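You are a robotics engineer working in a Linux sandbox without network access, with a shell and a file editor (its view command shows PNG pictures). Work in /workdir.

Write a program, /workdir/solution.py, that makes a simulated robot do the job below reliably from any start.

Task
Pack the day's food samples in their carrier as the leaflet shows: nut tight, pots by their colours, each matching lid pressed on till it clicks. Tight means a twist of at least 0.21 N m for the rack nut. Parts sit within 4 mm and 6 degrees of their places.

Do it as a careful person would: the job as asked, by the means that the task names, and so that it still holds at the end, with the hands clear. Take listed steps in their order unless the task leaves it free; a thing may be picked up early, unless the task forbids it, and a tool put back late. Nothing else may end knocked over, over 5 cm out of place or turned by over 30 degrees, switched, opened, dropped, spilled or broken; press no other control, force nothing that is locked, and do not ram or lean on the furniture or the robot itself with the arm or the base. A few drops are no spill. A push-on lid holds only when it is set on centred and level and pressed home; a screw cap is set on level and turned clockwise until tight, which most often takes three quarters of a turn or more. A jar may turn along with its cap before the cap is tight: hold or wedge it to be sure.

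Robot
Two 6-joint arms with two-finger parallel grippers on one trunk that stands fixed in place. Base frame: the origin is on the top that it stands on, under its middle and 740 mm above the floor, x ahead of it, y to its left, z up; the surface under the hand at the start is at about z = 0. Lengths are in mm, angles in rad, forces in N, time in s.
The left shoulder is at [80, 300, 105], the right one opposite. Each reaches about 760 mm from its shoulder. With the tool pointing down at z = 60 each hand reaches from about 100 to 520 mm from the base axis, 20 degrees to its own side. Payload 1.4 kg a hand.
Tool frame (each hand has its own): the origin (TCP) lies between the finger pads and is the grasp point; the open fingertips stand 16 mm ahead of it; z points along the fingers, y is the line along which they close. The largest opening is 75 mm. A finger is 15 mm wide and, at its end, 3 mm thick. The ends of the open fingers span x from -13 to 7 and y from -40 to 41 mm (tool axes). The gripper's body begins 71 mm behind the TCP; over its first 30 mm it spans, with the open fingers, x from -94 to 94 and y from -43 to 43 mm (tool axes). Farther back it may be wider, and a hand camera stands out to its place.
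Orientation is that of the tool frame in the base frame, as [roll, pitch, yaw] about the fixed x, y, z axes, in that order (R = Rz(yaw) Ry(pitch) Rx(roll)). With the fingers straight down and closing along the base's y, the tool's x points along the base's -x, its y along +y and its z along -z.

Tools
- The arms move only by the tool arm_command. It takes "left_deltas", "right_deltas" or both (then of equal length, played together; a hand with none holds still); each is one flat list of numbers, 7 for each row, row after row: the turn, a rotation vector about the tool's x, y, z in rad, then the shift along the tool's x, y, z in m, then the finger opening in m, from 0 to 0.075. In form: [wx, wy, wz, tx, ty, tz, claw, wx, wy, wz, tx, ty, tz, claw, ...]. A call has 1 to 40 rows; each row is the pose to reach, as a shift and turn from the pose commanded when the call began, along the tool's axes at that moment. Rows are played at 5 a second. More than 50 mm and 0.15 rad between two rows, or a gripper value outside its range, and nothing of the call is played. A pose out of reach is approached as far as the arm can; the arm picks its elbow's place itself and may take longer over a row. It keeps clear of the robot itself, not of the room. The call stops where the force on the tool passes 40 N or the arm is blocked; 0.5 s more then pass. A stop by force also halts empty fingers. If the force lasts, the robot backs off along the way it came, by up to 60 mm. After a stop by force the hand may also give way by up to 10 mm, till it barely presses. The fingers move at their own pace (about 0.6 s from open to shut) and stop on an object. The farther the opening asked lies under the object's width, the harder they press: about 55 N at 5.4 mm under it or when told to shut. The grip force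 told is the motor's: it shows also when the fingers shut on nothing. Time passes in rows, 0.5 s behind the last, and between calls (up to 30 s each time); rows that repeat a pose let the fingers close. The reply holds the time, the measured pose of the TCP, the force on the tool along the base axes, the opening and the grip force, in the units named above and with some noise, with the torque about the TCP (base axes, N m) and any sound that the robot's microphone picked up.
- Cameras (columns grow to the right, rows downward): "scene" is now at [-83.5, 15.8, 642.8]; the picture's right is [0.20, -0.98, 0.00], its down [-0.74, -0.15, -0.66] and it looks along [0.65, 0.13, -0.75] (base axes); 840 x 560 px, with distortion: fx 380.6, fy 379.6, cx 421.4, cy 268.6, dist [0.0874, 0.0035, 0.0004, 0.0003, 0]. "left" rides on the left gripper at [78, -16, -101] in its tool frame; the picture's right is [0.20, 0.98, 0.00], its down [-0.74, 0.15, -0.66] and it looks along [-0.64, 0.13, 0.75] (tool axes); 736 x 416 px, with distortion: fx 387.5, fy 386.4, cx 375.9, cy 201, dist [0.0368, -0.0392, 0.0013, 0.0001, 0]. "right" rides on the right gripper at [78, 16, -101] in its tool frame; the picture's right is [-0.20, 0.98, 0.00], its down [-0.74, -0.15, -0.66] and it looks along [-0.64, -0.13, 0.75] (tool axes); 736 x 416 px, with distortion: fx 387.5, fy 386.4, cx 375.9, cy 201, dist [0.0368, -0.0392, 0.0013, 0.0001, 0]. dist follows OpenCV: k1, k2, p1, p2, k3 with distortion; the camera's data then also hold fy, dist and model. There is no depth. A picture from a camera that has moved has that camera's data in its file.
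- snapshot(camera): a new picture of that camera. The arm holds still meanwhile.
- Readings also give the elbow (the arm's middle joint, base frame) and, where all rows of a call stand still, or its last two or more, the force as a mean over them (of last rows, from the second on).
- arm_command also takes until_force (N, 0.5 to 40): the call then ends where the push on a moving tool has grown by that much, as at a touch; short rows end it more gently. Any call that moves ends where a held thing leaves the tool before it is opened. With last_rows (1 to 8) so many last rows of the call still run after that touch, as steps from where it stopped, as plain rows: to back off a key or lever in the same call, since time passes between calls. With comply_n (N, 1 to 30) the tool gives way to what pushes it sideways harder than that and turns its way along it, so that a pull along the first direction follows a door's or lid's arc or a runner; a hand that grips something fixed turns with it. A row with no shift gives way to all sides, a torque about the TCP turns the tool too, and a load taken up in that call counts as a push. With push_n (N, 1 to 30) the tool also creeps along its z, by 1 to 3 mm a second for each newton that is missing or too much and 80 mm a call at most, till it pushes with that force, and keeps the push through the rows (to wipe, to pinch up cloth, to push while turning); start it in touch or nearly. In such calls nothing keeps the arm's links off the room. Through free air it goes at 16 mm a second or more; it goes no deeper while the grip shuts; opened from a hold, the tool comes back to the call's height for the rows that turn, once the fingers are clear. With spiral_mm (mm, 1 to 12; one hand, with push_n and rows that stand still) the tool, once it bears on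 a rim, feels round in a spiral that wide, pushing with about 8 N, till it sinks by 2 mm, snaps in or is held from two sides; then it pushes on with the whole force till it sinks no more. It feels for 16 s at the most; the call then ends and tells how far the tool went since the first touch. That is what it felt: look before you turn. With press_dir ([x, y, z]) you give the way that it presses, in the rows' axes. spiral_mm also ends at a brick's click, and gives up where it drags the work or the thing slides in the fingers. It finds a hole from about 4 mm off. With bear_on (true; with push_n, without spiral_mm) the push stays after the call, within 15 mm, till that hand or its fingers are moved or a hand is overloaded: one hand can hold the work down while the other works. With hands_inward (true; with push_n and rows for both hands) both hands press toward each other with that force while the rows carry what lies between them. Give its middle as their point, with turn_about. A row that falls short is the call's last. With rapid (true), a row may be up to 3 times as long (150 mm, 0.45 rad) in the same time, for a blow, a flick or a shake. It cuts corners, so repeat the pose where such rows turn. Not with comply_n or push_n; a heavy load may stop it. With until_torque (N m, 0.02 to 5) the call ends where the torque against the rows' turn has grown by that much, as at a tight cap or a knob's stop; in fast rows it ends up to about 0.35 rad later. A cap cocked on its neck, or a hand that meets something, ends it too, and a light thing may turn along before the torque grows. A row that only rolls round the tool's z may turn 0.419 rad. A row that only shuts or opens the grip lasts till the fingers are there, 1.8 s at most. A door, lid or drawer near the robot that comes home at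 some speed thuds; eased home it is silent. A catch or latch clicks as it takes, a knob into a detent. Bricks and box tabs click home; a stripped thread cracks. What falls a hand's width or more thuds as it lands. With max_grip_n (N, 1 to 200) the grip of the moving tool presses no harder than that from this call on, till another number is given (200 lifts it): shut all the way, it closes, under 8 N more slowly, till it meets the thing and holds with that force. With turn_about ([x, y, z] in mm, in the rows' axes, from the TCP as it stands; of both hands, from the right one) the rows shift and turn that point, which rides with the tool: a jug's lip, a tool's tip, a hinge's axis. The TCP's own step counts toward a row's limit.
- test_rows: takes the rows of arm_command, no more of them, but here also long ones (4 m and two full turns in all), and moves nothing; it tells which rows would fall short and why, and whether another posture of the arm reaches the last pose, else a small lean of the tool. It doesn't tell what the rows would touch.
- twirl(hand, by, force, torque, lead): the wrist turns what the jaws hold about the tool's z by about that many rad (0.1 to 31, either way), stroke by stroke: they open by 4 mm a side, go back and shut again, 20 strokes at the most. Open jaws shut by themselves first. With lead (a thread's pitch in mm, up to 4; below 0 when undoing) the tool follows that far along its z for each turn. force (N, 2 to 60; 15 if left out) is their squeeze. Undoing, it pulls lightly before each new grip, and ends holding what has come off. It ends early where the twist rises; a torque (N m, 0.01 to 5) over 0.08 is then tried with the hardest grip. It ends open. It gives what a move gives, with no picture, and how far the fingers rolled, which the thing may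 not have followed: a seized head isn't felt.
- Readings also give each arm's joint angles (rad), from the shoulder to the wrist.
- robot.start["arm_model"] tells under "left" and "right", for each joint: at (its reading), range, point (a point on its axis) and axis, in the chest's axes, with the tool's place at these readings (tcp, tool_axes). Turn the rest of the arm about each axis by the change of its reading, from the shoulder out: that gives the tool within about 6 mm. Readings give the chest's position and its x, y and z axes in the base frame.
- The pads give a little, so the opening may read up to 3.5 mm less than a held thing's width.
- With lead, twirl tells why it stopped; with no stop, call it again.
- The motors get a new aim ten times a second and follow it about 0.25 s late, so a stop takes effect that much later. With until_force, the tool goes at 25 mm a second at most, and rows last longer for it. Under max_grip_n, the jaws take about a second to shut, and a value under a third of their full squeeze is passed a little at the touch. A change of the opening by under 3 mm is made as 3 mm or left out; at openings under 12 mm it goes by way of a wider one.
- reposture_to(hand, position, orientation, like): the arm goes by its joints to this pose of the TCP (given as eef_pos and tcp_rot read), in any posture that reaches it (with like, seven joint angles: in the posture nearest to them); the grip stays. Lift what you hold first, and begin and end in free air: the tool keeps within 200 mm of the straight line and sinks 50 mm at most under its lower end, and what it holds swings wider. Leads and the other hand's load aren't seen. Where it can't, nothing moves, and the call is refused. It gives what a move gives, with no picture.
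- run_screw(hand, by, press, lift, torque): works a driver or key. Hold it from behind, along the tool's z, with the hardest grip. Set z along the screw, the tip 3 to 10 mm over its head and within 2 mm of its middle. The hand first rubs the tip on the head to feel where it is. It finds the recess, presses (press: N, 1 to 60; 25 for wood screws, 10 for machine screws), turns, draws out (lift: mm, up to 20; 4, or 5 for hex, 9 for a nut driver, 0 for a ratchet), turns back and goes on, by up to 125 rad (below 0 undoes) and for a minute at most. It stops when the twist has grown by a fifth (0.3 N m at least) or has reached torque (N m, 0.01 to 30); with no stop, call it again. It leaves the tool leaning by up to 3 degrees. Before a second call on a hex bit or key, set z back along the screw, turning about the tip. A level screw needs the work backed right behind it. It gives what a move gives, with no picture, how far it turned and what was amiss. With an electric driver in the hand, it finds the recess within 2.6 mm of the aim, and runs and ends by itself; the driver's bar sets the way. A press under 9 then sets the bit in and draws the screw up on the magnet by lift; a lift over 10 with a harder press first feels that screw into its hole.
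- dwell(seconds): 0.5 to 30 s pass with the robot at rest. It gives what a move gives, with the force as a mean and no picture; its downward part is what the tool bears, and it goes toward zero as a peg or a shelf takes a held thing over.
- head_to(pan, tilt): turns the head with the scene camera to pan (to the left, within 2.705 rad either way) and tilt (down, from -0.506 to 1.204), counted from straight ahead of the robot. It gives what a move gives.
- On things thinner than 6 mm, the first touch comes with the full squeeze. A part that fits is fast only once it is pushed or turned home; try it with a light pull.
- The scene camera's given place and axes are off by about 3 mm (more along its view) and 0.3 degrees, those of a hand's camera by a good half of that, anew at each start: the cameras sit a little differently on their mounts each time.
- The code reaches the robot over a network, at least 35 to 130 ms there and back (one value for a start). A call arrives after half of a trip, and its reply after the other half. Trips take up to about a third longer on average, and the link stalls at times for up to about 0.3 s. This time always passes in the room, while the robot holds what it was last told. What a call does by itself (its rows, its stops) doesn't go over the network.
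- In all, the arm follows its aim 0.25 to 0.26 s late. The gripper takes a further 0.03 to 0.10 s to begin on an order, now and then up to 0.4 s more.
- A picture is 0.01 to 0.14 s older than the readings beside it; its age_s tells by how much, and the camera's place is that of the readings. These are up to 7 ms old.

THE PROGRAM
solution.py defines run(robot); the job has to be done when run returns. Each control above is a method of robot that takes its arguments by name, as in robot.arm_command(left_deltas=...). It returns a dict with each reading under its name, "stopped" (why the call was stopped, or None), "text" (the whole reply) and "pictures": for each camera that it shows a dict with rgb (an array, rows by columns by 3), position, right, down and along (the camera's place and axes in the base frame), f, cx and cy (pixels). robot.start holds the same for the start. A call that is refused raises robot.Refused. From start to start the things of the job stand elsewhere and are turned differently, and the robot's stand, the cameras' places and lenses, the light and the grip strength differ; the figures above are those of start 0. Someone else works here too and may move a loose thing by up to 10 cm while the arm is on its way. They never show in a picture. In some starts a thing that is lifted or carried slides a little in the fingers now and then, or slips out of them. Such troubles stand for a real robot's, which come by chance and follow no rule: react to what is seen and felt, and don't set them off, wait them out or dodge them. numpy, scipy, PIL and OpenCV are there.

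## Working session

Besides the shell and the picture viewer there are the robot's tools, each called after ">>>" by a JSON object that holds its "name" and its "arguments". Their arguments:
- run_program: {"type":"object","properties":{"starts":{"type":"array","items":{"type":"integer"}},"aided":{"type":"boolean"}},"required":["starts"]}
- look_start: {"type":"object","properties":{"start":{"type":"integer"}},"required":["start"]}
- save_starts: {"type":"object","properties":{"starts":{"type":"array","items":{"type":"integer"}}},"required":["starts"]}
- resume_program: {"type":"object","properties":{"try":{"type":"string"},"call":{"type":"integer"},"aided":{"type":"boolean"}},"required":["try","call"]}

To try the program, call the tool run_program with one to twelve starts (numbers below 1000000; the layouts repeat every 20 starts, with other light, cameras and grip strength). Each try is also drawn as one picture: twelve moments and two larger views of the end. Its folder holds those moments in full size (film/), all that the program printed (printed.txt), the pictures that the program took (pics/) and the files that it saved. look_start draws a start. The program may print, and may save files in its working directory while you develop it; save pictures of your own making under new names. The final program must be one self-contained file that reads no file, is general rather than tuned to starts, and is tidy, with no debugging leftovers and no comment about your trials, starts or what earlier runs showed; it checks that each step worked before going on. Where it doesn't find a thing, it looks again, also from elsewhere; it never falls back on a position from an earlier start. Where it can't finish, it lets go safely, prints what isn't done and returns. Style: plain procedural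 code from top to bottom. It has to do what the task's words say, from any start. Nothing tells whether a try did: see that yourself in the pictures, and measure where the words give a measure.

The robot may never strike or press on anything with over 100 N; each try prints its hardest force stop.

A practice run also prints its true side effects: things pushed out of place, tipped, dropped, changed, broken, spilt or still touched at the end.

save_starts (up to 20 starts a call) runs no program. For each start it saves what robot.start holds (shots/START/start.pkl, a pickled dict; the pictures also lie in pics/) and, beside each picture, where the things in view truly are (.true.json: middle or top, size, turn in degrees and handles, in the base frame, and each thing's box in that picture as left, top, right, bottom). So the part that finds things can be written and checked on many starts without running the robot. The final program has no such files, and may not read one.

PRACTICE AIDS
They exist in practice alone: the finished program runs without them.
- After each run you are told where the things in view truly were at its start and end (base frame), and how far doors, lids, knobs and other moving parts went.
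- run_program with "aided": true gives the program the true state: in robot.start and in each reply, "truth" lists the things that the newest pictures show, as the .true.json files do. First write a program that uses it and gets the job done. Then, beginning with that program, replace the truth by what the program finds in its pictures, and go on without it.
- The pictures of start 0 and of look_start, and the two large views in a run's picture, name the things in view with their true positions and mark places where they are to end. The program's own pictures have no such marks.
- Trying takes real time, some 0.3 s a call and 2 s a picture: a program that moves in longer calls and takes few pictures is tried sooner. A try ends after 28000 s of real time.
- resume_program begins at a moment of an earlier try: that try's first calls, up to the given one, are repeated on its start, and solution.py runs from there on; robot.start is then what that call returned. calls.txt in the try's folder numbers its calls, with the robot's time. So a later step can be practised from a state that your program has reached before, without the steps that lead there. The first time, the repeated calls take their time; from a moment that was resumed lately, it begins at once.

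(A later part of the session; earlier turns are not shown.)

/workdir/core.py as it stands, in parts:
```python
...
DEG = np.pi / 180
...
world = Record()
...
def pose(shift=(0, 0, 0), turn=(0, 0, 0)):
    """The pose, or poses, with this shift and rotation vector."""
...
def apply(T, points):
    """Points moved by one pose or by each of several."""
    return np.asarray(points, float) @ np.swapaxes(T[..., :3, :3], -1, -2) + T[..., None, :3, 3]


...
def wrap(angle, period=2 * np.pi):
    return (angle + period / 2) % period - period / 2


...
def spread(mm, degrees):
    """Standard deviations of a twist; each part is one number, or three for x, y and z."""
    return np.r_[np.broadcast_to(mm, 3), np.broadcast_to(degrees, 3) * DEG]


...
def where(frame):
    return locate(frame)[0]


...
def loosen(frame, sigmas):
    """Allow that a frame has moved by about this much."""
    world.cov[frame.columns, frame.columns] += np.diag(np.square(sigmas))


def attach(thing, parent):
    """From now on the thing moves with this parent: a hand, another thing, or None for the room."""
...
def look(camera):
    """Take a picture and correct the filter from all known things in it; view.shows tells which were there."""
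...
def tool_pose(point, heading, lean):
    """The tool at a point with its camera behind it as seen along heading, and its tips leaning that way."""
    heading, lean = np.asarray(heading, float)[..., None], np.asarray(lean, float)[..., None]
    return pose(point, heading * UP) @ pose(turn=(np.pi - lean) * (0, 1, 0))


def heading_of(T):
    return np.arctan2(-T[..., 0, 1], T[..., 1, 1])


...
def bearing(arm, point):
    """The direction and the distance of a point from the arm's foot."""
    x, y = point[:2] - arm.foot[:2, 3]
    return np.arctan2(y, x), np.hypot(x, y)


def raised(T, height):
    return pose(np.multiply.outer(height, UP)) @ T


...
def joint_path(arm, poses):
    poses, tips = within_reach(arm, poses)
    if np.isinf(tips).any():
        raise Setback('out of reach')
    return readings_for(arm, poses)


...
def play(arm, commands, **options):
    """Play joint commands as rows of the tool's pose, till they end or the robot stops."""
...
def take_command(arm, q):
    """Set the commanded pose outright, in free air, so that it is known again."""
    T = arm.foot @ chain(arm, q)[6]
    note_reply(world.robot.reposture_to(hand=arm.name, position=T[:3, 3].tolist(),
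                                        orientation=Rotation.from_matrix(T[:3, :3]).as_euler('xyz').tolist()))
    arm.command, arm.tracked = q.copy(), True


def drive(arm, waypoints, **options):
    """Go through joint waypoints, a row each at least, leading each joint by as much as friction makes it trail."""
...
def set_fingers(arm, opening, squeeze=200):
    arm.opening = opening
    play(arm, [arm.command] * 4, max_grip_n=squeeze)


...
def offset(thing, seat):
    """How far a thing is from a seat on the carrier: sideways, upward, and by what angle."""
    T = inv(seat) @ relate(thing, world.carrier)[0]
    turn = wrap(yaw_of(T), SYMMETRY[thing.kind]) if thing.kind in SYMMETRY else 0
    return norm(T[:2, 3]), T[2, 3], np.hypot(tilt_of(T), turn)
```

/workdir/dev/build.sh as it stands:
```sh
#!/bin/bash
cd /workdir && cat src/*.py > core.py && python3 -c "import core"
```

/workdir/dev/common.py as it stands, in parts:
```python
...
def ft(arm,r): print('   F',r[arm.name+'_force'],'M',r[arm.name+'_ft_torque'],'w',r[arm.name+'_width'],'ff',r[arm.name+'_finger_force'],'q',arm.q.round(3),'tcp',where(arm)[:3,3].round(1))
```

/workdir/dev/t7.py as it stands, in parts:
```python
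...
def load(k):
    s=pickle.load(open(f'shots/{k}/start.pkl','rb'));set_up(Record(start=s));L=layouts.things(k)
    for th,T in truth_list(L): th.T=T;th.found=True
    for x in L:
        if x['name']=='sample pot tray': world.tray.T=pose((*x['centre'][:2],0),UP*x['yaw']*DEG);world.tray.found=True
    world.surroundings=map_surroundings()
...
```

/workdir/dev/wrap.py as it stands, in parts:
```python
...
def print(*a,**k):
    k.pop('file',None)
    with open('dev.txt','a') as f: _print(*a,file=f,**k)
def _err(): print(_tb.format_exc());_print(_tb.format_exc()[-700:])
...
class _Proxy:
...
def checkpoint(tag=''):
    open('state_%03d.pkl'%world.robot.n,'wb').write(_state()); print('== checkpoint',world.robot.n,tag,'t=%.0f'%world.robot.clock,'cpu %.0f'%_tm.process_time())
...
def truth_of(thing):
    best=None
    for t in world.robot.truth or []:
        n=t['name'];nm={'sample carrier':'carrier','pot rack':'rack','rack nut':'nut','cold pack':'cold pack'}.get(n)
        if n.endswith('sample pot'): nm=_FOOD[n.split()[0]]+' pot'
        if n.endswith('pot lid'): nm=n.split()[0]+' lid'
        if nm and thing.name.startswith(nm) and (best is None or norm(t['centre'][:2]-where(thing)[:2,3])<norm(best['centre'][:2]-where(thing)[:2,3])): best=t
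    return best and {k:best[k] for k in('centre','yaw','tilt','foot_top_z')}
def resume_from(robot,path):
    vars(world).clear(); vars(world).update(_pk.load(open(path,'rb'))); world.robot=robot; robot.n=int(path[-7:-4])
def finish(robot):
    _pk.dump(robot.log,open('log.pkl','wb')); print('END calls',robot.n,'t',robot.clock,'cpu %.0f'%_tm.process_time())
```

```bash
cd /workdir && cat src/f_plan.py src/g_job.py
```

```text
# --------------------------------------------------------------------------------------- planning

# How each kind is held.  tips: the fingertips' height over its foot; pad: how far behind the tips it is gripped;
# entry: how high over its seat it may first touch; give: how far it may be tipped there; sway: and on the way.
HOLDS = {
    'pack': Record(width=50.0, top=22, tips=8.5, pad=7.5, opening=68, squeeze=50, entry=40, give=8 * DEG, sway=30 * DEG),
    'rack': Record(width=21.8, top=41, tips=9.5, pad=14.5, opening=46, squeeze=60, entry=55, give=0, sway=20 * DEG),
    'nut': Record(width=28.0, top=14, tips=2.0, pad=6.0, opening=42, squeeze=40, entry=14, give=0, sway=30 * DEG),
    'pot': Record(width=45.5, top=66, tips=35.5, pad=14.5, opening=62, squeeze=25, entry=23, give=4 * DEG, sway=12 * DEG),
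    'lid': Record(width=50.1, top=12, tips=1.5, pad=5.5, opening=64, squeeze=30, entry=10, give=0, sway=30 * DEG),
}
# The table as a map of heights: its corner, the size of a cell, and the margins kept round things, with the cost of each.
MAP_CORNER, MAP_CELL, MAP_SHAPE = np.array([-200, -760]), 2, (480, 760)
MARGINS, MARGIN_COSTS = (2, 5, 8, 12), np.array([10, 3, 1, .3])


def map_cells(points):
    return np.clip(np.rint((points[..., :2] - MAP_CORNER) / MAP_CELL), 0, np.subtract(MAP_SHAPE, 1)).astype(np.int32)


def paint(heights, corners, height):
    cv2.fillConvexPoly(heights, cv2.convexHull(np.ascontiguousarray(map_cells(corners)[:, ::-1])), float(height))


def map_surroundings():
    """Heights to keep above outside the job's own things: baskets beside them, the leaflet behind them."""
    corners = np.vstack([apply(T, part.corners) for T, solids in bodies() for part in solids])
    outside = np.ones(MAP_SHAPE, np.uint8)
    paint(outside, np.vstack([corners] + [arm.foot[:3, 3] for arm in world.arms]), 0)
    beside = np.clip(4 * (MAP_CELL * cv2.distanceTransform(outside, cv2.DIST_L2, 3) - 12), 0, 105)
    behind = 6 * (MAP_CORNER[0] + MAP_CELL * np.arange(MAP_SHAPE[0]) - corners[:, 0].max() - 15)
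    return np.float32(np.maximum(beside, behind[:, None]))


def terrain(skip=()):
    """Maps of the heights to keep above: one for each margin round the things and the robot, and the surroundings."""
    posts = [(np.eye(4), [drum(55, 0, 700)])] + [(arm.foot, [drum(55, 0, 170)]) for arm in world.arms]
    heights = np.zeros(MAP_SHAPE, np.float32)
    parts = [apply(T, part.corners) for T, solids in bodies(skip) + posts for part in solids]
    for corners in sorted(parts, key=lambda corners: corners[:, 2].max()):
        paint(heights, corners, corners[:, 2].max())
    disks = [cv2.getStructuringElement(cv2.MORPH_ELLIPSE, (2 * round(margin / MAP_CELL) + 1,) * 2) for margin in MARGINS]
    maps = [cv2.dilate(heights, disk) + .3 * margin for disk, margin in zip(disks, MARGINS)]
    return np.dstack(maps + [world.surroundings])


def hand_points(opening, thing=None, T=None):
    """Points all over the hand, and over a thing that it holds at T, in the tool's frame."""
    finger = FINGER_SKIN + (0, opening / 2, 0)
    load = [apply(T, skin(SOLIDS[thing.kind]))] if thing else []
    return np.vstack([finger, finger * (1, -1, 1), HAND_SKIN[HAND_SKIN[:, 2] > -136]] + load)


def intrusion(maps, poses, points):
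    """How far points, at each of several poses, reach down into each map."""
    points = apply(poses, points)
    cells = map_cells(points)
    return (maps[cells[..., 0], cells[..., 1]] - np.float32(points[..., 2:])).max(1)


def arc(arm, start, goal, tuck):
    """Tool poses from start to goal round the arm's foot, drawn in by tuck, turning the way that the wrist can."""
    (a0, r0), (a1, r1) = bearing(arm, start[:3, 3]), bearing(arm, goal[:3, 3])
    turn = a1 - a0 + wrap(heading_of(goal) - a1) - wrap(heading_of(start) - a0)
    rest = twist_of(inv(start) @ pose(turn=-turn * UP) @ goal)[3:]
    count = (abs(a1 - a0) * max(r0, r1) + abs(r1 - r0) + 2 * tuck) / 20 + (abs(turn) + norm(rest)) / .15
    share = np.linspace(0, 1, int(count) + 2)
    eased = (1 - np.cos(np.pi * share)) / 2
    reach = np.maximum(r0 + share * (r1 - r0) - tuck * np.sin(np.pi * share), min(r0, r1, 200))
    poses = pose(turn=np.outer(eased * turn, UP)) @ pose_of((0, 0, 0), start[:3, :3]) @ pose(turn=np.outer(eased, rest))
    poses[:, :3, 3] = arm.foot[:3, 3] + reach[:, None] * spoke(a0 + eased * (a1 - a0))
    poses[:, 2, 3] = start[2, 3] + share * (goal[2, 3] - start[2, 3])
    return poses


def route(arm, start, goal, points, maps):
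    """The tool's way from start to goal: straight up, across above all that is near, straight down."""
    ways = []
    for tuck in (0, 45, 90):
        across = level = arc(arm, start, goal, tuck)
        for _ in range(3):
            heights = across[:, 2, 3] + np.maximum(intrusion(maps, across, points)[:, -2:].max(1) + 10, 0)
            heights = np.minimum(np.maximum.accumulate(np.r_[heights[1:], 0]).clip(heights[0]),
                                 np.maximum.accumulate(np.r_[0, heights[:-1]][::-1])[::-1].clip(heights[-1]))
            across, tips = within_reach(arm, raised(level, heights - level[:, 2, 3]))
        up, down = (np.arange(0, height - end[2, 3], 12) for height, end in ((heights[0], start), (heights[-1], goal)))
        poses = np.concatenate([raised(start, up[1:]), across, raised(goal, down[::-1])])
        ways.append(Record(poses=poses, tip=tips.max(), cost=3 * tips.max() + heights.max() / 100 + tuck / 200))
    return min(ways, key=lambda way: way.cost)


def travel(arm, goal):
    """Take the hand, and what it holds, to a pose."""
    points = hand_points(max(arm.opening, arm.width), arm.held, arm.held and arm.held.T)
    drive(arm, joint_path(arm, route(arm, where(arm), goal, points, terrain([arm.held])).poses))
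    if not arm.tracked:
        take_command(arm, arm.command)


def grasps(thing):
    """The ways to hold a thing, as poses of the tool in its frame, and a cost for each."""
    hold = HOLDS[thing.kind]
    shifts = np.arange(0, 55, 6) if thing.kind == 'pack' else [0]
    headings = np.arange(0, 180, 15) * DEG if thing.kind == 'rack' else [0]
    for lean, shift, heading in itertools.product(np.arange(0, 41, 5) * DEG, shifts, headings):
        height = hold.tips + hold.pad * np.cos(lean) + 5.4 * np.sin(lean)
        yield tool_pose((shift, 0, height), heading, lean) @ pose((0, 0, hold.pad - 16.5)), 3 * lean + shift / 60


def turned(thing, place, grasp):
    """The tool's poses that hold a thing at a place, turned every way in which the thing is the same."""
    return place @ pose(turn=np.outer(np.arange(0, 2 * np.pi - .01, SYMMETRY.get(thing.kind, 15 * DEG)), UP)) @ grasp


def tool_for(thing, place, grasp, heading):
    """The one of those poses that comes nearest to a heading."""
    turn = heading - heading_of(place @ grasp)
    if thing.kind in SYMMETRY:
        turn -= wrap(turn, SYMMETRY[thing.kind])
    return place @ pose(turn=turn * UP) @ grasp


def pose_costs(arm, poses, clear, give, points, maps):
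    """How poorly each tool pose suits the joints and the room, on the way down to it from the height clear."""
    tips = [within_reach(arm, raised(poses, height))[1] for height in (0, clear, clear + RUN_UP)]
    q = np.nan_to_num(readings_for(arm, raised(poses, clear)))
    costs = np.where(tips[1] > give, np.inf, 30 * tips[0] + 15 * tips[1] + 8 * tips[2])
    costs += 6 * np.clip(.2 - slack(arm, q), 0, .2) + .3 * np.abs(q[:, 5]) + 3 * np.maximum(.3 - q[:, 2], 0)
    some = np.isfinite(costs)
    depths = intrusion(maps, poses[some], points)
    costs[some] += (depths[:, :-1] > 0) @ MARGIN_COSTS + np.maximum(depths[:, [0, -1]], 0) @ (3, .06)
    return costs


def choose_plan(thing, seats, arms):
    """The best arm, grasp and headings to take a thing to one of several seats on the carrier; None if there is none."""
    hold, maps = HOLDS[thing.kind], terrain([thing])
    plans = []
    for arm, opening, (grasp, cost) in itertools.product(arms, (hold.opening, hold.width + 7), grasps(thing)):
        points, cost = hand_points(opening), cost + .25 * (hold.opening - opening)
        if cost > min([plan.cost for plan in plans], default=np.inf) + 1:
            continue
        picks = turned(thing, where(thing), grasp)
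        pick_costs = pose_costs(arm, picks, hold.top - hold.tips + 6, 12 * DEG, points, maps)
        for seat in seats if pick_costs.min() < 45 else ():
            puts = turned(thing, where(world.carrier) @ seat, grasp)
            put_costs = pose_costs(arm, puts, hold.entry + 5, hold.give, points, maps)
            plans += [Record(thing=thing, arm=arm, grasp=grasp, opening=opening, seat=seat, pick=picks[a], put=puts[b],
                             cost=cost + pick_costs[a] + put_costs[b])
                      for a in np.argsort(pick_costs)[:2] for b in np.argsort(put_costs)[:2]]
    for plan in sorted(plans, key=lambda plan: plan.cost)[:20]:
        if plan.cost < 45:
            points = hand_points(hold.width, thing, inv(plan.grasp))
            plan.way = route(plan.arm, plan.pick, raised(plan.put, hold.entry + 5), points, maps)
            if plan.way.tip <= hold.sway:
                return plan
    return None


# ---------------------------------------------------------------------------------------- finding

def park(arm):
    """Swing an arm aside, out of the head's view and the other arm's way."""
    goal = tool_pose(arm.foot[:3, 3] + 270 * spoke(arm.side) + 190 * UP, arm.side, .25)
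    if norm(where(arm)[:3, 3] - goal[:3, 3]) > 60:
        travel(arm, goal)


def look_at(arm, point, turn=0.0):
    """A picture of a point with a hand's camera, from a safe height."""
    direction, distance = bearing(arm, point)
    back = min(100, distance - 200)
    place = (*point[:2], 170) - back * spoke(direction + turn)
    travel(arm, tool_pose(place, direction + turn, max((back - 100) / 300, -.3) + max(distance - 400, 0) / 500))
    return look(arm.camera)


def survey():
    """Raise the hands, find all things from the head, and learn each arm's errors from a few views of them."""
    for arm in world.arms:
        take_command(arm, joints_for(arm, tool_pose((270, 0, 190), 0, .25)))
        drive(arm, [arm.command + (arm.side, 0, 0, 0, 0, 0)])
    view = look(world.scene)
    for thing in world.things[:-1]:
        search(view, thing)
    small = [where(thing)[:3, 3] for thing in world.things if thing.found and thing.kind in ('pot', 'lid', 'nut')]
    search(view, world.tray, np.mean(small, 0), 70)
    world.surroundings = map_surroundings()
    for arm, goods in zip(world.arms, ([*world.packs, world.rack], [*world.pots.values(), *world.lids.values()])):
        middle = np.mean([where(thing)[:3, 3] for thing in goods if thing.found], 0)
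        carrier = where(world.carrier)[:3, 3]
        for point, turn in ((carrier, 0), (middle, .6), (middle, -.6), (carrier, .6), (carrier, -.6)):
            look_at(arm, point, turn)
        park(arm)


def check_on(camera, thing):
    """Look whether a loose thing is still where it was taken to be."""
    before = where(thing)
    view = look(camera)
    if view.shows[thing.name] is False and not search(view, thing, before[:2, 3], 130):
        thing.missing = True
        raise Setback('it has gone')
    if norm(where(thing)[:3, 3] - before[:3, 3]) > 12:
        raise Setback('it has moved')


# --------------------------------------------------------------------------------------- handling

def holds(arm):
    return -5 < arm.width - HOLDS[arm.held.kind].width < 2.5


def pick_up(plan):
    """Grip a thing as planned."""
    arm, thing, hold = plan.arm, plan.thing, HOLDS[plan.thing.kind]
    clear = hold.top - hold.tips + 8

    def aim():
        return tool_for(thing, where(thing), plan.grasp, heading_of(plan.pick))

    def check():
        check_on(arm.camera, thing)

    arm.opening = arm.release = plan.opening
    travel(arm, within_reach(arm, raised(aim(), [clear + RUN_UP]))[0][0])
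    check()
    rehearse(arm, aim, clear, clear, 4, check)
    rehearse(arm, aim, clear, 0, 2, check)
    set_fingers(arm, 0, hold.squeeze)
    attach(thing, arm)
    loosen(thing, spread(1.5, 1))
    arm.held = thing
    if not holds(arm):
        raise Setback('the fingers missed it')


def carry_over(plan):
    """Bring the held thing over its seat, and rehearse the way down; returns the tool's pose at the seat."""
    arm, thing, hold = plan.arm, plan.thing, HOLDS[plan.thing.kind]

    def aim():
        return tool_for(thing, where(world.carrier) @ plan.seat, inv(thing.T), heading_of(plan.put))

    def check():
        if not holds(arm):
            raise Setback('it slipped out')
        look(arm.camera)

    travel(arm, within_reach(arm, raised(aim(), [hold.entry + 5 + RUN_UP]))[0][0])
    check()
    rehearse(arm, aim, hold.entry + 12, hold.entry + 12, 6, check)
    rehearse(arm, aim, hold.entry + 5, hold.entry + 5, 1.2, check)
    return aim()


def lower_in(arm, T, entry):
    """Lower the held thing to its seat, never far beyond where it has got to; returns the height that is left."""
    come_down(arm, T, entry + 5, max(entry - 8, -2))
    left, before = where(arm)[2, 3] - T[2, 3], np.inf
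    while 1.5 < left < before - 2:
        drive(arm, joint_path(arm, raised(T, np.linspace(left, max(left - 12, -2.5), 4)[1:])))
        left, before = where(arm)[2, 3] - T[2, 3], left
    return left


def let_go(arm, parent):
    """Open the fingers and rise clear of the thing."""
    thing, hold = arm.held, HOLDS[arm.held.kind]
    play(arm, [arm.q + arm.trim])
    set_fingers(arm, arm.release)
    attach(thing, parent)
    loosen(thing, spread(1.5, 1))
    arm.held = None
    shift_up(arm, hold.top - hold.tips + 25)


def offset(thing, seat):
    """How far a thing is from a seat on the carrier: sideways, upward, and by what angle."""
    T = inv(seat) @ relate(thing, world.carrier)[0]
    turn = wrap(yaw_of(T), SYMMETRY[thing.kind]) if thing.kind in SYMMETRY else 0
    return norm(T[:2, 3]), T[2, 3], np.hypot(tilt_of(T), turn)
```

```bash
cd /workdir && cat dev/wrap.py dev/common.py dev/x4.py dev/x5.py dev/p.sh dev/mk.sh; cat runs/014_start0/dev.txt | tail -60; ls runs/014_start0 runs/014_start0/film; cat runs/014_start0/calls.txt | tail -30
```

```text
# ======================= DEV ONLY =======================
import pickle as _pk, time as _tm, traceback as _tb, os as _os
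np.set_printoptions(precision=2, suppress=True, linewidth=220)
_print=print
def print(*a,**k):
    k.pop('file',None)
    with open('dev.txt','a') as f: _print(*a,file=f,**k)
def _err(): print(_tb.format_exc());_print(_tb.format_exc()[-700:])
_FOOD={'lentil':'red','omelette':'blue','salad':'green','custard':'yellow'}
class _Proxy:
    def __init__(s, robot, n=0): s.r=robot; s.start=robot.start; s.Refused=robot.Refused; s.n=n; s.truth=robot.start.get('truth'); s.clock=0; s.log=[]
    def __getattr__(s, name):
        def call(**k):
            r=getattr(s.r,name)(**k); s.n+=1; s.clock=r.get('clock',s.clock)
            if r.get('truth'): s.truth=r['truth']
            s.log.append((s.n,name,k,{a:b for a,b in r.items() if a not in('pictures',)}))
            extra=[l for l in r['text'].split('\n') if l.strip() and not any(l.startswith(p) for p in('clock','left_','right_','chest','head pan','left joints allow','right joints allow'))]
            if name!='snapshot' and (extra or r.get('stopped')): print('   [%d %s t=%.0f]'%(s.n,name,s.clock),r.get('stopped'),'|',' / '.join(extra)[:400])
            return r
        return call
def _state():
    return _pk.dumps({k:v for k,v in vars(world).items() if k!='robot'})
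def checkpoint(tag=''):
    open('state_%03d.pkl'%world.robot.n,'wb').write(_state()); print('== checkpoint',world.robot.n,tag,'t=%.0f'%world.robot.clock,'cpu %.0f'%_tm.process_time())
_follow,_look,_develop=follow,look,develop
_fits=[]
_match=match
def match(view,thing,T,cov):
    f=_match(view,thing,T,cov); _fits.append(f); return f
def follow(view,thing):
    _fits.clear(); T0=relate(thing,view.camera)[0]; r=_follow(view,thing)
    if r is not None:
        f=max([f for f in _fits if f] or [None],key=lambda f:f.merit if f else 0); d=twist_of(inv(T0)@relate(thing,view.camera)[0])
        view.note=getattr(view,'note',[])+['%s%s %.2f/%.1f %.1f,%.1f'%('' if r else '!!',''.join(w[0] if i<len(thing.name.split())-1 else w for i,w in enumerate(thing.name.split())),f.merit if f else 0,f.share if f else 0,norm(d[:3]),norm(d[3:5 if thing.kind in('pot','lid','nut') else 6])/DEG)]
    return r
def develop(camera,picture):
    _pk.dump((_state(),camera.name,{k:v for k,v in picture.items() if k!='rgb'}),open('look_%03d.pkl'%world.robot.n,'wb'))
    return _develop(camera,picture)
def look(camera):
    v=_look(camera); print('  look %d %s:'%(world.robot.n,camera.name),' | '.join(getattr(v,'note',[]))); return v
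def truth_of(thing):
    best=None
    for t in world.robot.truth or []:
        n=t['name'];nm={'sample carrier':'carrier','pot rack':'rack','rack nut':'nut','cold pack':'cold pack'}.get(n)
        if n.endswith('sample pot'): nm=_FOOD[n.split()[0]]+' pot'
        if n.endswith('pot lid'): nm=n.split()[0]+' lid'
        if nm and thing.name.startswith(nm) and (best is None or norm(t['centre'][:2]-where(thing)[:2,3])<norm(best['centre'][:2]-where(thing)[:2,3])): best=t
    return best and {k:best[k] for k in('centre','yaw','tilt','foot_top_z')}
def resume_from(robot,path):
    vars(world).clear(); vars(world).update(_pk.load(open(path,'rb'))); world.robot=robot; robot.n=int(path[-7:-4])
def finish(robot):
    _pk.dump(robot.log,open('log.pkl','wb')); print('END calls',robot.n,'t',robot.clock,'cpu %.0f'%_tm.process_time())
_rehearse,_come_down,_lower_in=rehearse,come_down,lower_in
def rehearse(arm,aim,clear,last,tol,check):
    def chk():
        T=raised(aim(),last);a=where(arm)[:3,3]-T[:3,3];check();T=raised(aim(),last);d=bearing(arm,T[:3,3])[0]
        R=np.array([spoke(d),spoke(d+np.pi/2),UP]);print('    rehearse at %.0f: track'%last,(R@a).round(1),'miss',(R@(where(arm)[:3,3]-T[:3,3])).round(1),'rot',(twist_of(where(arm)@inv(T))[3:]/DEG).round(1),'trim',(arm.trim*1e3).round())
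    _rehearse(arm,aim,clear,last,tol,chk)
def show(p):
    a=p.arm;f=lambda T:'r%3.0f h%4.0f'%(bearing(a,T[:3,3])[1],wrap(heading_of(T)-bearing(a,T[:3,3])[0])/DEG)
    print('PLAN',p.thing.name,a.name,'open',p.opening,'lean %2.0f shift %2.0f'%((np.pi-tilt_of(p.grasp))/DEG,p.grasp[0,3]),'pick',f(p.pick),'put',f(p.put),'cost %.1f tip %.0f top %.0f'%(p.cost,p.way.tip/DEG,p.way.poses[:,2,3].max()))
def simple(th,seat,arms):
  for k in range(3):
    try: return simple1(th,seat,arms)
    except Setback as e:
      print('SETBACK',e)
      if any(a.held for a in world.arms): raise
def simple1(th,seat,arms):
    p=choose_plan(th,[seat],arms);show(p);arm=p.arm
    park(world.left if arm is world.right else world.right)
    pick_up(p);print('  gripped',arm.width,twist_of(p.grasp@th.T)/spread(1,1));checkpoint('gripped')
    T=carry_over(p);print('  in hand',twist_of(p.grasp@th.T)/spread(1,1),truth_of(th),truth_of(world.carrier));checkpoint('over')
    print('  left',lower_in(arm,T,HOLDS[th.kind].entry));look(arm.camera);print('  ',offset(th,seat))
    let_go(arm,world.carrier);look(arm.camera);print('  offset',offset(th,seat),truth_of(th),truth_of(world.carrier));checkpoint('placed')
def tr(*ths):
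    for th in ths: print('   truth',th.name,truth_of(th),'est',(where(th)[:3,3]).round(1),'yaw %.1f'%(yaw_of(where(th))/DEG))
def ft(arm,r): print('   F',r[arm.name+'_force'],'M',r[arm.name+'_ft_torque'],'w',r[arm.name+'_width'],'ff',r[arm.name+'_finger_force'],'q',arm.q.round(3),'tcp',where(arm)[:3,3].round(1))
def feel(arm,force=8,mm=4):
    down=(where(arm)[:3,:3].T@-UP).tolist();z=where(arm)[:3,3]
    r=play(arm,[arm.command]*3,push_n=force,spiral_mm=mm,press_dir=down);lose_track(arm)
    print('  spiral moved',where(arm)[:3,3]-z,r['text'][-400:] if 0 else '');return r
def lower_in(arm,T,entry):
    left=_lower_in(arm,T,entry);print('  lower_in left',left,'off',where(arm)[:3,3]-T[:3,3])
    if left>2.5:
        checkpoint('stuck');feel(arm);left=where(arm)[2,3]-T[2,3]
        before=np.inf
        while 1.5 < left < before - 2:
            drive(arm, joint_path(arm, raised(T, np.linspace(left, max(left - 12, -2.5), 4)[1:])))
            left, before = where(arm)[2, 3] - T[2, 3], left
            print('  left',left)
    return left
def run(robot):
    robot=_Proxy(robot)
    try:
        set_up(robot);survey()
        for th in world.things: print(th.name,th.found,where(th)[:3,3],truth_of(th))
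        checkpoint('surveyed')
        C=where(world.carrier);far=lambda a,s:-bearing(a,(C@s)[:3,3])[1]
        for th,seat in list(zip(world.packs,sorted([pose((0,y,10)) for y in(-40,40)],key=lambda s:far(world.left,s))))+[(world.rack,pose((0,0,50)))]:
            simple(th,seat,[world.left])
    except Exception: _tb.print_exc(file=__import__('sys').stdout)
    finish(robot)
_grasps=grasps
def grasps(th): return [(g,c) for g,c in _grasps(th) if tilt_of(g)>3.1]
def run(robot):
    robot=_Proxy(robot)
    try:
        resume_from(robot,'/workdir/runs/013_start0/state_100.pkl')
        th=world.nut;seat=pose((0,0,91))
        p=choose_plan(th,[seat],world.arms);show(p);arm=p.arm
        park(world.left if arm is world.right else world.right)
        pick_up(p);print('  gripped',arm.width,twist_of(p.grasp@th.T)/spread(1,1));checkpoint('gripped')
        T=carry_over(p);print('  in hand',twist_of(p.grasp@th.T)/spread(1,1));tr(th,world.carrier);checkpoint('over')
        come_down(arm,T,19,8);look(arm.camera);print(offset(th,seat));tr(th,world.carrier);checkpoint('on')
        for k in range(3):
            r=note_reply(robot.twirl(hand=arm.name,by=6.3,force=15,lead=1.25,torque=.3));ft(arm,r)
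            if k==0: attach(th,world.carrier);arm.held=None
            loosen(th,spread(2,1));loosen(world.carrier,spread((2,2,0),(0,0,2)))
            look(arm.camera);print(offset(th,seat));tr(th,world.carrier);checkpoint('twirl')
    except Exception: _err()
    finish(robot)
#!/bin/bash
# short view of a run's printout:  p.sh NNN [grep -v pattern]
sed -e 's/np.float64//g' -e 's/\([0-9]\.[0-9][0-9]\)[0-9]*/\1/g' -e "s/'centre': //g; s/'foot_top_z': //g; s/  */ /g" /workdir/runs/$1_*/dev.txt | grep -v -E "${2:-^ look|^== }" | cut -c1-${3:-220}
#!/bin/bash
cd /workdir && dev/build.sh && cat core.py dev/wrap.py dev/common.py $1 > solution.py && python3 -c "import solution"
PLAN nut left open 42 lean  0 shift -0 pick r447 h  75 put r329 h  55 cost 2.5 tip 2 top 137
  look 102 left: rack 0.92/0.4 0.8,0.2 | rpot 0.82/0.6 0.6,0.0 | bpot 0.77/1.0 0.2,0.0 | gpot 0.81/0.3 0.1,0.0 | rlid 1.00/0.6 0.1,0.0 | glid 1.00/0.6 0.2,0.0 | ylid 0.97/0.5 0.0,0.0 | nut 0.90/1.0 0.1,0.0 | ptray 1.00/0.4 0.1,0.0
  look 104 left: bpot 0.76/1.0 0.5,0.1 | rlid 0.95/0.3 0.1,0.0 | ylid 1.00/0.4 0.1,0.0 | nut 0.92/1.0 0.1,0.0 | ptray 1.00/0.3 0.2,0.1
    rehearse at 20: track [0.7 1.6 5. ] miss [0.6 1.9 4.9] rot [-0.4 -0.1  0. ] trim [-2.  2.  2. -1. -1. -5.]
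  look 106 left: bpot 0.82/0.6 0.5,0.1 | nut 0.91/0.9 0.2,0.0
    rehearse at 0: track [ 0.1 -1.1  1.7] miss [ 0.3 -1.2  2. ] rot [-0.1  0.1  0.2] trim [-1.  4.  5. -6. -3.  0.]
  gripped 25.9 [  1.04   0.11  -1.95  -0.26  -0.07 149.67]
== checkpoint 107 gripped t=318 cpu 3
  look 109 left: rack 0.97/0.6 0.8,0.1 | rlid 0.94/0.3 0.2,0.0 | blid 0.98/1.0 0.2,0.0 | nut 0.80/0.7 0.4,0.3 | ptray 1.00/0.3 1.3,0.2
  look 111 left: rack 0.96/0.5 0.1,0.1 | rlid 0.82/0.3 0.4,0.0 | blid 0.98/1.0 0.3,0.1 | nut 0.73/0.7 0.1,0.1 | ptray 0.96/0.3 0.1,0.1
    rehearse at 26: track [ 1.   1.4 -3.5] miss [ 1.1  1.2 -3. ] rot [0.3 0.3 0.1] trim [-3. -6.  3. -1. -2. -1.]
  look 113 left: rack 0.95/0.5 0.3,0.0 | rlid 0.83/0.3 0.1,0.0 | blid 0.98/1.0 0.1,0.0 | !!nut 0.60/0.7 0.0,0.0 | ptray 0.88/0.3 0.0,0.0
    rehearse at 19: track [-0.3 -0.9  0.3] miss [-0.4 -0.7  0.2] rot [ 0. -0. -0.] trim [-0. -3.  1. -0. -2. -0.]
  in hand [  1.33   0.05  -1.83  -0.29  -0.52 149.67]
   truth nut {'centre': [282.0, 60.0, 117.0], 'yaw': -101.0, 'tilt': 0, 'foot_top_z': [110.0, 124.0]} est [284.3  59.9 110.1] yaw 157.9
   truth carrier {'centre': [282.0, 60.0, 53.0], 'yaw': -82.0, 'tilt': 0, 'foot_top_z': [0.0, 105.0]} est [285.1  60.   -0.2] yaw -81.7
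== checkpoint 113 over t=332 cpu 6
  look 115 left: rack 0.94/0.5 0.2,0.0 | rlid 0.81/0.3 0.2,0.0 | blid 1.00/0.8 0.0,0.0 | !!nut 0.47/0.8 0.0,0.0 | ptray 0.96/0.3 0.1,0.0
(np.float64(0.2971227250534117), np.float64(7.503951060786477), np.float64(0.0031752303041092575))
   truth nut {'centre': [282.0, 60.0, 105.0], 'yaw': -101.0, 'tilt': 0, 'foot_top_z': [98.0, 113.0]} est [284.6  60.2  98.4] yaw 158.1
   truth carrier {'centre': [282.0, 60.0, 53.0], 'yaw': -82.0, 'tilt': 0, 'foot_top_z': [0.0, 105.0]} est [285.   60.1  -0.1] yaw -81.7
== checkpoint 115 on t=336 cpu 7
   [116 twirl t=405] None | fingers rolled: 2.827 / strokes: 4
   F [1.2, -0.7, 1.0] M [0.01, 0.07, 0.04] w 74.7 ff 0.0 q [-0.94  0.14  1.58  1.44  0.03  2.05] tcp [281.7  59.9  88.7]
  look 117 left: fingers 0.91/1.0 0.0,0.0 | rack 0.74/0.5 0.4,0.2 | bpot 0.79/0.4 0.1,0.0 | rlid 1.00/0.3 0.2,0.0 | !!nut 0.39/0.3 0.0,0.0
(np.float64(4.812696365650187), np.float64(-22.669367996987276), np.float64(0.01935481859621021))
   truth nut {'centre': [282.0, 60.0, 105.0], 'yaw': 102.0, 'tilt': 0, 'foot_top_z': [98.0, 112.0]} est [280.5  59.5  68.2] yaw -22.0
   truth carrier {'centre': [282.0, 60.0, 53.0], 'yaw': -82.0, 'tilt': 0, 'foot_top_z': [0.0, 105.0]} est [285.3  59.9  -0.2] yaw -82.0
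== checkpoint 117 twirl t=405 cpu 7
   [118 twirl t=440] the arm has no room for the strokes | fingers rolled: 0.052 / strokes: 3 / stopped: the arm has no room for the strokes
   F [3.0, -2.7, 1.0] M [-0.09, 0.01, 0.05] w 23.7 ff 12.7 q [-0.95  0.16  1.59  1.43  0.02  2.05] tcp [278.   59.4  77.9]
  look 119 left: rack 0.86/0.5 0.9,0.3
(np.float64(4.815679446202637), np.float64(-22.695650276981624), np.float64(0.019318244970717515))
   truth nut {'centre': [282.0, 60.0, 105.0], 'yaw': 105.0, 'tilt': 0, 'foot_top_z': [98.0, 112.0]} est [279.6  59.1  68.1] yaw -22.2
   truth carrier {'centre': [282.0, 60.0, 53.0], 'yaw': -82.0, 'tilt': 0, 'foot_top_z': [0.0, 105.0]} est [284.5  59.5  -0.2] yaw -82.2
== checkpoint 119 twirl t=440 cpu 8
   [120 twirl t=478] the arm has no room for the strokes | fingers rolled: 0.052 / strokes: 3 / stopped: the arm has no room for the strokes
   F [3.3, -2.9, 1.5] M [-0.17, -0.08, 0.05] w 23.3 ff 14.2 q [-0.96  0.16  1.62  1.39 -0.    2.04] tcp [282.1  59.6  71.9]
  look 121 left: rack 0.84/0.5 0.4,0.1
(np.float64(4.816613651701946), np.float64(-22.691445741754876), np.float64(0.01910742329536353))
   truth nut {'centre': [282.0, 60.0, 105.0], 'yaw': 107.0, 'tilt': 0, 'foot_top_z': [98.0, 112.0]} est [279.9  58.7  68.1] yaw -22.2
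   truth carrier {'centre': [282.0, 60.0, 53.0], 'yaw': -82.0, 'tilt': 0, 'foot_top_z': [0.0, 105.0]} est [284.7  59.1  -0.2] yaw -82.2
== checkpoint 121 twirl t=478 cpu 8
END calls 121 t 477.7 cpu 8
runs/014_start0:
calls.txt
dev.txt
film
film.png
log.pkl
look_102.pkl
look_104.pkl
look_106.pkl
look_109.pkl
look_111.pkl
look_113.pkl
look_115.pkl
look_117.pkl
look_119.pkl
look_121.pkl
pics
printed.txt
solution.py
state_107.pkl
state_113.pkl
state_115.pkl
state_117.pkl
state_119.pkl
state_121.pkl

runs/014_start0/film:
00_0s.png
01_54s.png
02_67s.png
03_94s.png
04_122s.png
05_149s.png
06_169s.png
07_204s.png
08_255s.png
09_307s.png
10_405s.png
11_478s.png
92 289.7 s arm_command
93 291.5 s arm_command
94 293.4 s arm_command
95 295.2 s arm_command
96 295.3 s snapshot
97 296.4 s arm_command
98 298.1 s arm_command
99 300.5 s arm_command
100 300.6 s snapshot
101 306.6 s arm_command
102 306.8 s snapshot
103 310.8 s arm_command
104 310.9 s snapshot
105 315.8 s arm_command
106 315.9 s snapshot
107 318.4 s arm_command
108 323.4 s arm_command
109 323.5 s snapshot
110 327.4 s arm_command
111 327.5 s snapshot
112 331.7 s arm_command
113 331.8 s snapshot
114 336.5 s arm_command
115 336.6 s snapshot
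116 404.8 s twirl
117 404.9 s snapshot
118 440.1 s twirl
119 440.2 s snapshot
120 477.7 s twirl
121 477.8 s snapshot
```

View /workdir/start0/pics/000_scene.png

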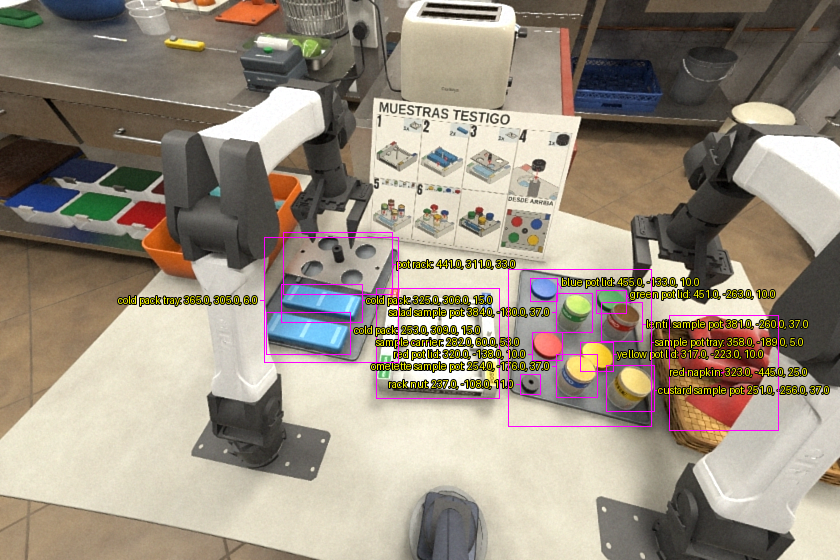

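```bash
cd /workdir && ls runs/014_start0/pics | tail -20; cat dev/mont.py; cat runs/014_start0/printed.txt | tail -30; python3 - <<'E'
import pickle
L=pickle.load(open('runs/014_start0/log.pkl','rb'))
for n,name,k,r in L:
    if n in(114,116): print(n,name,r['text']); print([ (t['name'],{a:b for a,b in t.items() if a not in('box',)}) for t in r.get('truth',[]) if 'nut' in t['name']])
E
```

```text
128_left.json
128_left.png
130_left.json
130_left.png
132_left.json
132_left.png
136_left.json
136_left.png
138_left.json
138_left.png
140_left.json
140_left.png
142_left.json
142_left.png
145_left.json
145_left.png
148_left.json
148_left.png
151_left.json
151_left.png
import sys,glob
from PIL import Image, ImageDraw
def mont(files,out,cols=3,scale=0.75):
    ims=[Image.open(f).convert('RGB') for f in files]
    w=int(736*scale);h=int(416*scale)
    W=Image.new('RGB',(w*cols,h*((len(ims)+cols-1)//cols)))
    for k,(im,f) in enumerate(zip(ims,files)):
        im=im.resize((w,h),Image.LANCZOS); ImageDraw.Draw(im).text((3,3),f.split('/')[-1],fill=(255,0,255)); W.paste(im,((k%cols)*w,(k//cols)*h))
    W.save(out)
if __name__=='__main__':
    mont(sys.argv[4:],sys.argv[1],int(sys.argv[2]),float(sys.argv[3]))
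114 arm_command clock: 336.5
left_eef_pos: [280.6, 59.0, 120.1]
left_tcp_rot: [-3.126, -0.017, -2.988]
left_force: [-0.9, -1.2, -1.2]
left_ft_torque: [0.05, 0.01, 0.0]
left_width: 25.9
left_finger_force: 32.9
left_joint angles: [0.714, 0.311, 0.0, 1.487, 1.344, 1.546, 0.867]
left_elbow: [136.0, 234.0, 356.1]
right_eef_pos: [207.5, -508.9, 190.1]
right_tcp_rot: [-3.11, 0.164, 2.173]
right_force: [0.1, 0.5, -0.1]
right_ft_torque: [-0.05, 0.02, 0.01]
right_width: 75.1
right_finger_force: 0.1
right_joint angles: [-0.937, -0.014, 0.0, 1.562, 1.429, 1.607, 0.031]
right_elbow: [70.0, -312.9, 368.7]
left joints allow a turn about the tool's z of: [3.142, -1.047]
chest position: [-0.1, 0.2, 105.0]
chest axes: [[1.0, 0.0, 0.0], [0.0, 1.0, 0.0], [0.0, 0.0, 1.0]]
head pan, tilt: [0.202, 0.852]
[('rack nut', {'name': 'rack nut', 'centre': [282.0, 60.0, 105.0], 'size': [28.0, 27.0, 14.0], 'yaw': -101.0, 'tilt': 0, 'foot_top_z': [98.0, 113.0]})]
116 twirl clock: 404.8
left_eef_pos: [278.6, 59.6, 89.4]
left_tcp_rot: [3.135, 0.031, 0.157]
left_force: [1.2, -0.7, 1.0]
left_mean force: [1.29, -1.77, 0.88]
left_ft_torque: [0.01, 0.07, 0.04]
left_width: 74.7
left_finger_force: 0.0
left_joint angles: [0.939, 0.134, 0.0, 1.819, 1.197, 1.541, -2.046]
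left_elbow: [93.1, 255.2, 366.9]
right_eef_pos: [207.5, -508.6, 190.1]
right_tcp_rot: [-3.112, 0.162, 2.173]
right_force: [-0.8, 0.0, 0.1]
right_mean force: [0.01, -0.08, 0.11]
right_ft_torque: [-0.02, 0.04, -0.01]
right_width: 75.1
right_finger_force: 0.1
right_joint angles: [-0.937, -0.014, 0.0, 1.562, 1.431, 1.606, 0.031]
right_elbow: [70.0, -312.9, 368.7]
chest position: [-0.1, 0.2, 105.0]
chest axes: [[1.0, 0.0, 0.0], [0.0, 1.0, 0.0], [0.0, 0.0, 1.0]]
head pan, tilt: [0.202, 0.852]
fingers rolled: 2.827
strokes: 4
[('rack nut', {'name': 'rack nut', 'centre': [282.0, 60.0, 105.0], 'size': [28.0, 27.0, 14.0], 'yaw': 102.0, 'tilt': 0, 'foot_top_z': [98.0, 112.0]})]
```

```bash
cd /workdir && python3 dev/mont.py v/m.png 2 1 runs/014_start0/pics/{132,136,138,140,142,145}_left.png; python3 - <<'E'
from PIL import Image
im=Image.open('/workdir/start0/pics/000_scene.png').crop((370,95,585,265)).resize((1290,1020),Image.LANCZOS); im.save('/workdir/v/leaf.png')
E
```

```text
(no output)
```

View /workdir/v/m.png

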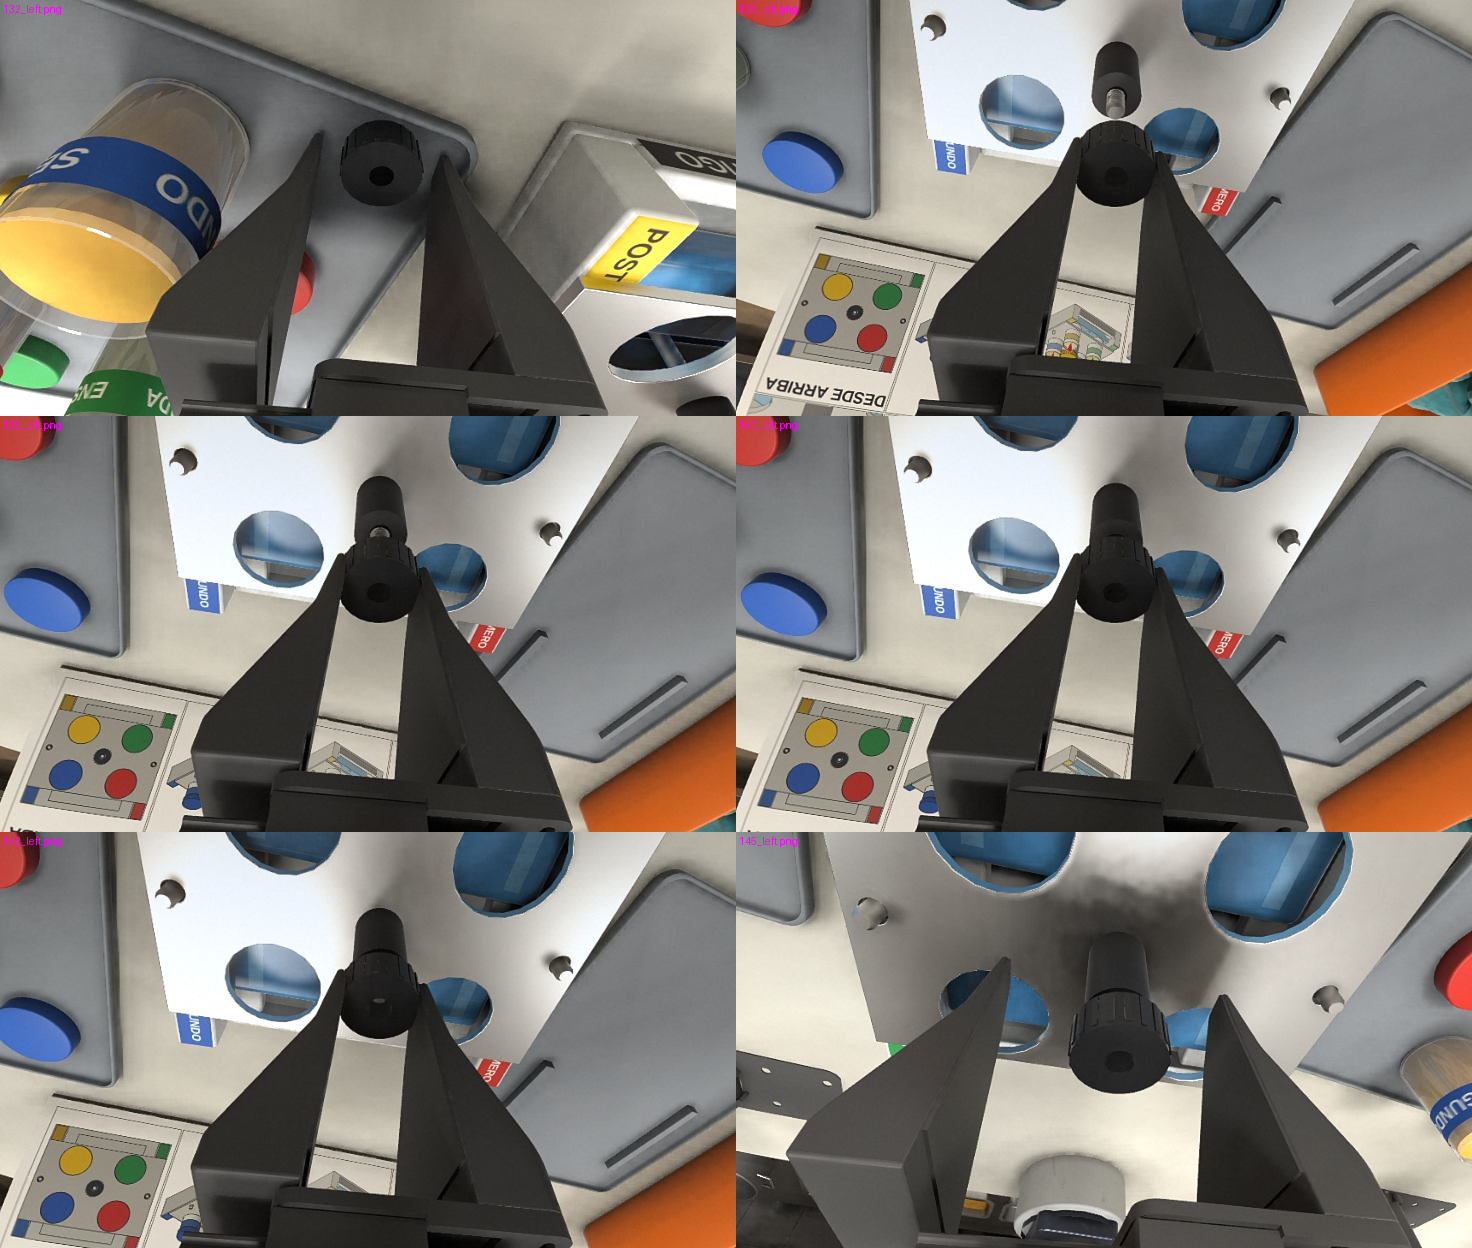

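```bash
cd /workdir && cat dev/t7.py dev/layouts.py && cat > dev/x6.py <<'E'
def nutrow():
    t=truth_of(world.nut);c=truth_of(world.carrier)
    return 'nut z %s yaw %s tilt %s | carrier %s yaw %s'%(t and t['foot_top_z'],t and t['yaw'],t and t['tilt'],c and c['centre'][:2],c and c['yaw'])
def run(robot):
    robot=_Proxy(robot)
    try:
        resume_from(robot,'/workdir/runs/014_start0/state_115.pkl')
        th=world.nut;seat=pose((0,0,91));arm=world.left
        T=where(arm);r=drive(arm,joint_path(arm,raised(T,[-2,-4,-6,-8])));ft(arm,r);look(arm.camera);print(nutrow())
        r=play(arm,[arm.q+arm.trim]);set_fingers(arm,42);attach(th,world.carrier);arm.held=None;loosen(th,spread(1,1))
        look(arm.camera);print(nutrow(),offset(th,seat))
        z=98.
        for k in range(16):
            def poses(hs):
                c=apply(where(world.carrier),[(0,0,z+8)])[0]
                return tool_pose(c,bearing(arm,c)[0]+hs,0)
            now=wrap(heading_of(where(arm))-bearing(arm,where(arm)[:3,3])[0])
            hs=np.arange(100,-101,-4)*DEG
            r=drive(arm,joint_path(arm,poses(np.linspace(now,hs[0],int(abs(now-hs[0])/.07)+2))))
            if not arm.tracked: take_command(arm,arm.command)
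            look(arm.camera);print(' at start miss',(where(arm)[:3,3]-poses(hs[0])[:3,3]).round(1),offset(th,seat));ft(arm,r)
            set_fingers(arm,0,30)
            h0=heading_of(where(arm))
            r=drive(arm,joint_path(arm,poses(hs)),until_torque=.3);ft(arm,r)
            print(' turned',(heading_of(where(arm))-h0)/DEG,'miss',(where(arm)[:3,3]-poses(hs[0])[:3,3]).round(1))
            stopped=r['stopped']
            set_fingers(arm,42);loosen(world.carrier,spread((2,2,0),(0,0,2)));loosen(th,spread((0,0,1),0))
            look(arm.camera);print(k,nutrow());checkpoint('stroke')
            t=truth_of(th)
            if t: z=t['foot_top_z'][0]
            if stopped: break
    except Exception: _err()
    finish(robot)
E
dev/mk.sh dev/x6.py
```

```text
import sys; sys.path.insert(0,'dev')
from t1 import *
import layouts
def load(k):
    s=pickle.load(open(f'shots/{k}/start.pkl','rb'));set_up(Record(start=s));L=layouts.things(k)
    for th,T in truth_list(L): th.T=T;th.found=True
    for x in L:
        if x['name']=='sample pot tray': world.tray.T=pose((*x['centre'][:2],0),UP*x['yaw']*DEG);world.tray.found=True
    world.surroundings=map_surroundings()
def show(th,p,t0):
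    if p is None: print('  ',th.name,'NO PLAN %.1f'%(time.time()-t0));return
    a=p.arm;f=lambda T:'r%3.0f h%4.0f'%(bearing(a,T[:3,3])[1],wrap(heading_of(T)-bearing(a,T[:3,3])[0])/DEG)
    print('  ',th.name.ljust(12),a.name.ljust(5),'lean %2.0f shift %2.0f'%((np.pi-tilt_of(p.grasp))/DEG,p.grasp[0,3]),'pick',f(p.pick),'put',f(p.put),'cost %.1f tip %.0f top %.0f  %.1fs'%(p.cost,p.way.tip/DEG,p.way.poses[:,2,3].max(),time.time()-t0))
def job(k,verbose=True):
    C=where(world.carrier)
    far=lambda a,s:-bearing(a,(C@s)[:3,3])[1]
    steps=[(p,s) for p,s in zip(world.packs[::-1],sorted([pose((0,y,10)) for y in(-40,40)],key=lambda s:far(world.left,s)))]+[(world.rack,pose((0,0,50))),(world.nut,pose((0,0,91)))]
    cs=sorted(CORNERS,key=lambda c:far(world.right,pose((CORNERS[c][0]*HOLE_X,CORNERS[c][1]*HOLE_Y,0))))
    steps+=[(world.pots[c],pose((CORNERS[c][0]*HOLE_X,CORNERS[c][1]*HOLE_Y,32))) for c in cs]+[(world.lids[c],pose((CORNERS[c][0]*HOLE_X,CORNERS[c][1]*HOLE_Y,89))) for c in cs]
    for th,seat in steps:
        if th.found:
            t0=time.time();p=choose_plan(th,[seat],world.arms);show(th,p,t0)
        th.T=C@seat;th.found=True
if __name__=='__main__':
  for k in map(int,sys.argv[1:]):
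    load(k);print(k);job(k)
import json,glob,numpy as np
def things(k):
    out={};n=0
    for f in sorted(glob.glob(f'/workdir/shots/{k}/pics/*.true.json')):
        for x in json.load(open(f))['things']: out[x['name'],tuple(x['centre'])]=x
    return list(out.values())
if __name__=='__main__':
  for k in range(20):
    t=things(k);tr={x['name']:x for x in t};m={}
    a=tr.get('sample pot tray')
    if a:
      c,s=np.cos(np.radians(a['yaw'])),np.sin(np.radians(a['yaw']));R=np.array([[c,s],[-s,c]])
      for x in t:
        kind='lid' if x['name'].endswith('lid') else 'pot' if x['name'].endswith('sample pot') else 'nut' if x['name']=='rack nut' else None
        if kind:
            d=np.abs(R@(np.array(x['centre'][:2])-a['centre'][:2]));m[kind]=min(m.get(kind,999),round((np.array(a['size'][:2])/2-d).min()))
    print(k,len([x for x in t if any(w in x['name'] for w in('pot','pack','rack','carrier')) and 'tray' not in x['name']]),a and (a['centre'][:2],a['yaw']),m,'|',tr['cold pack tray']['centre'][:2] if 'cold pack tray' in tr else None,'carrier',tr['sample carrier']['centre'][:2],tr['sample carrier']['yaw'],[ (x['name'],x['centre']) for x in t if not any(w in x['name'] for w in('pot','pack','rack','carrier'))])
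```

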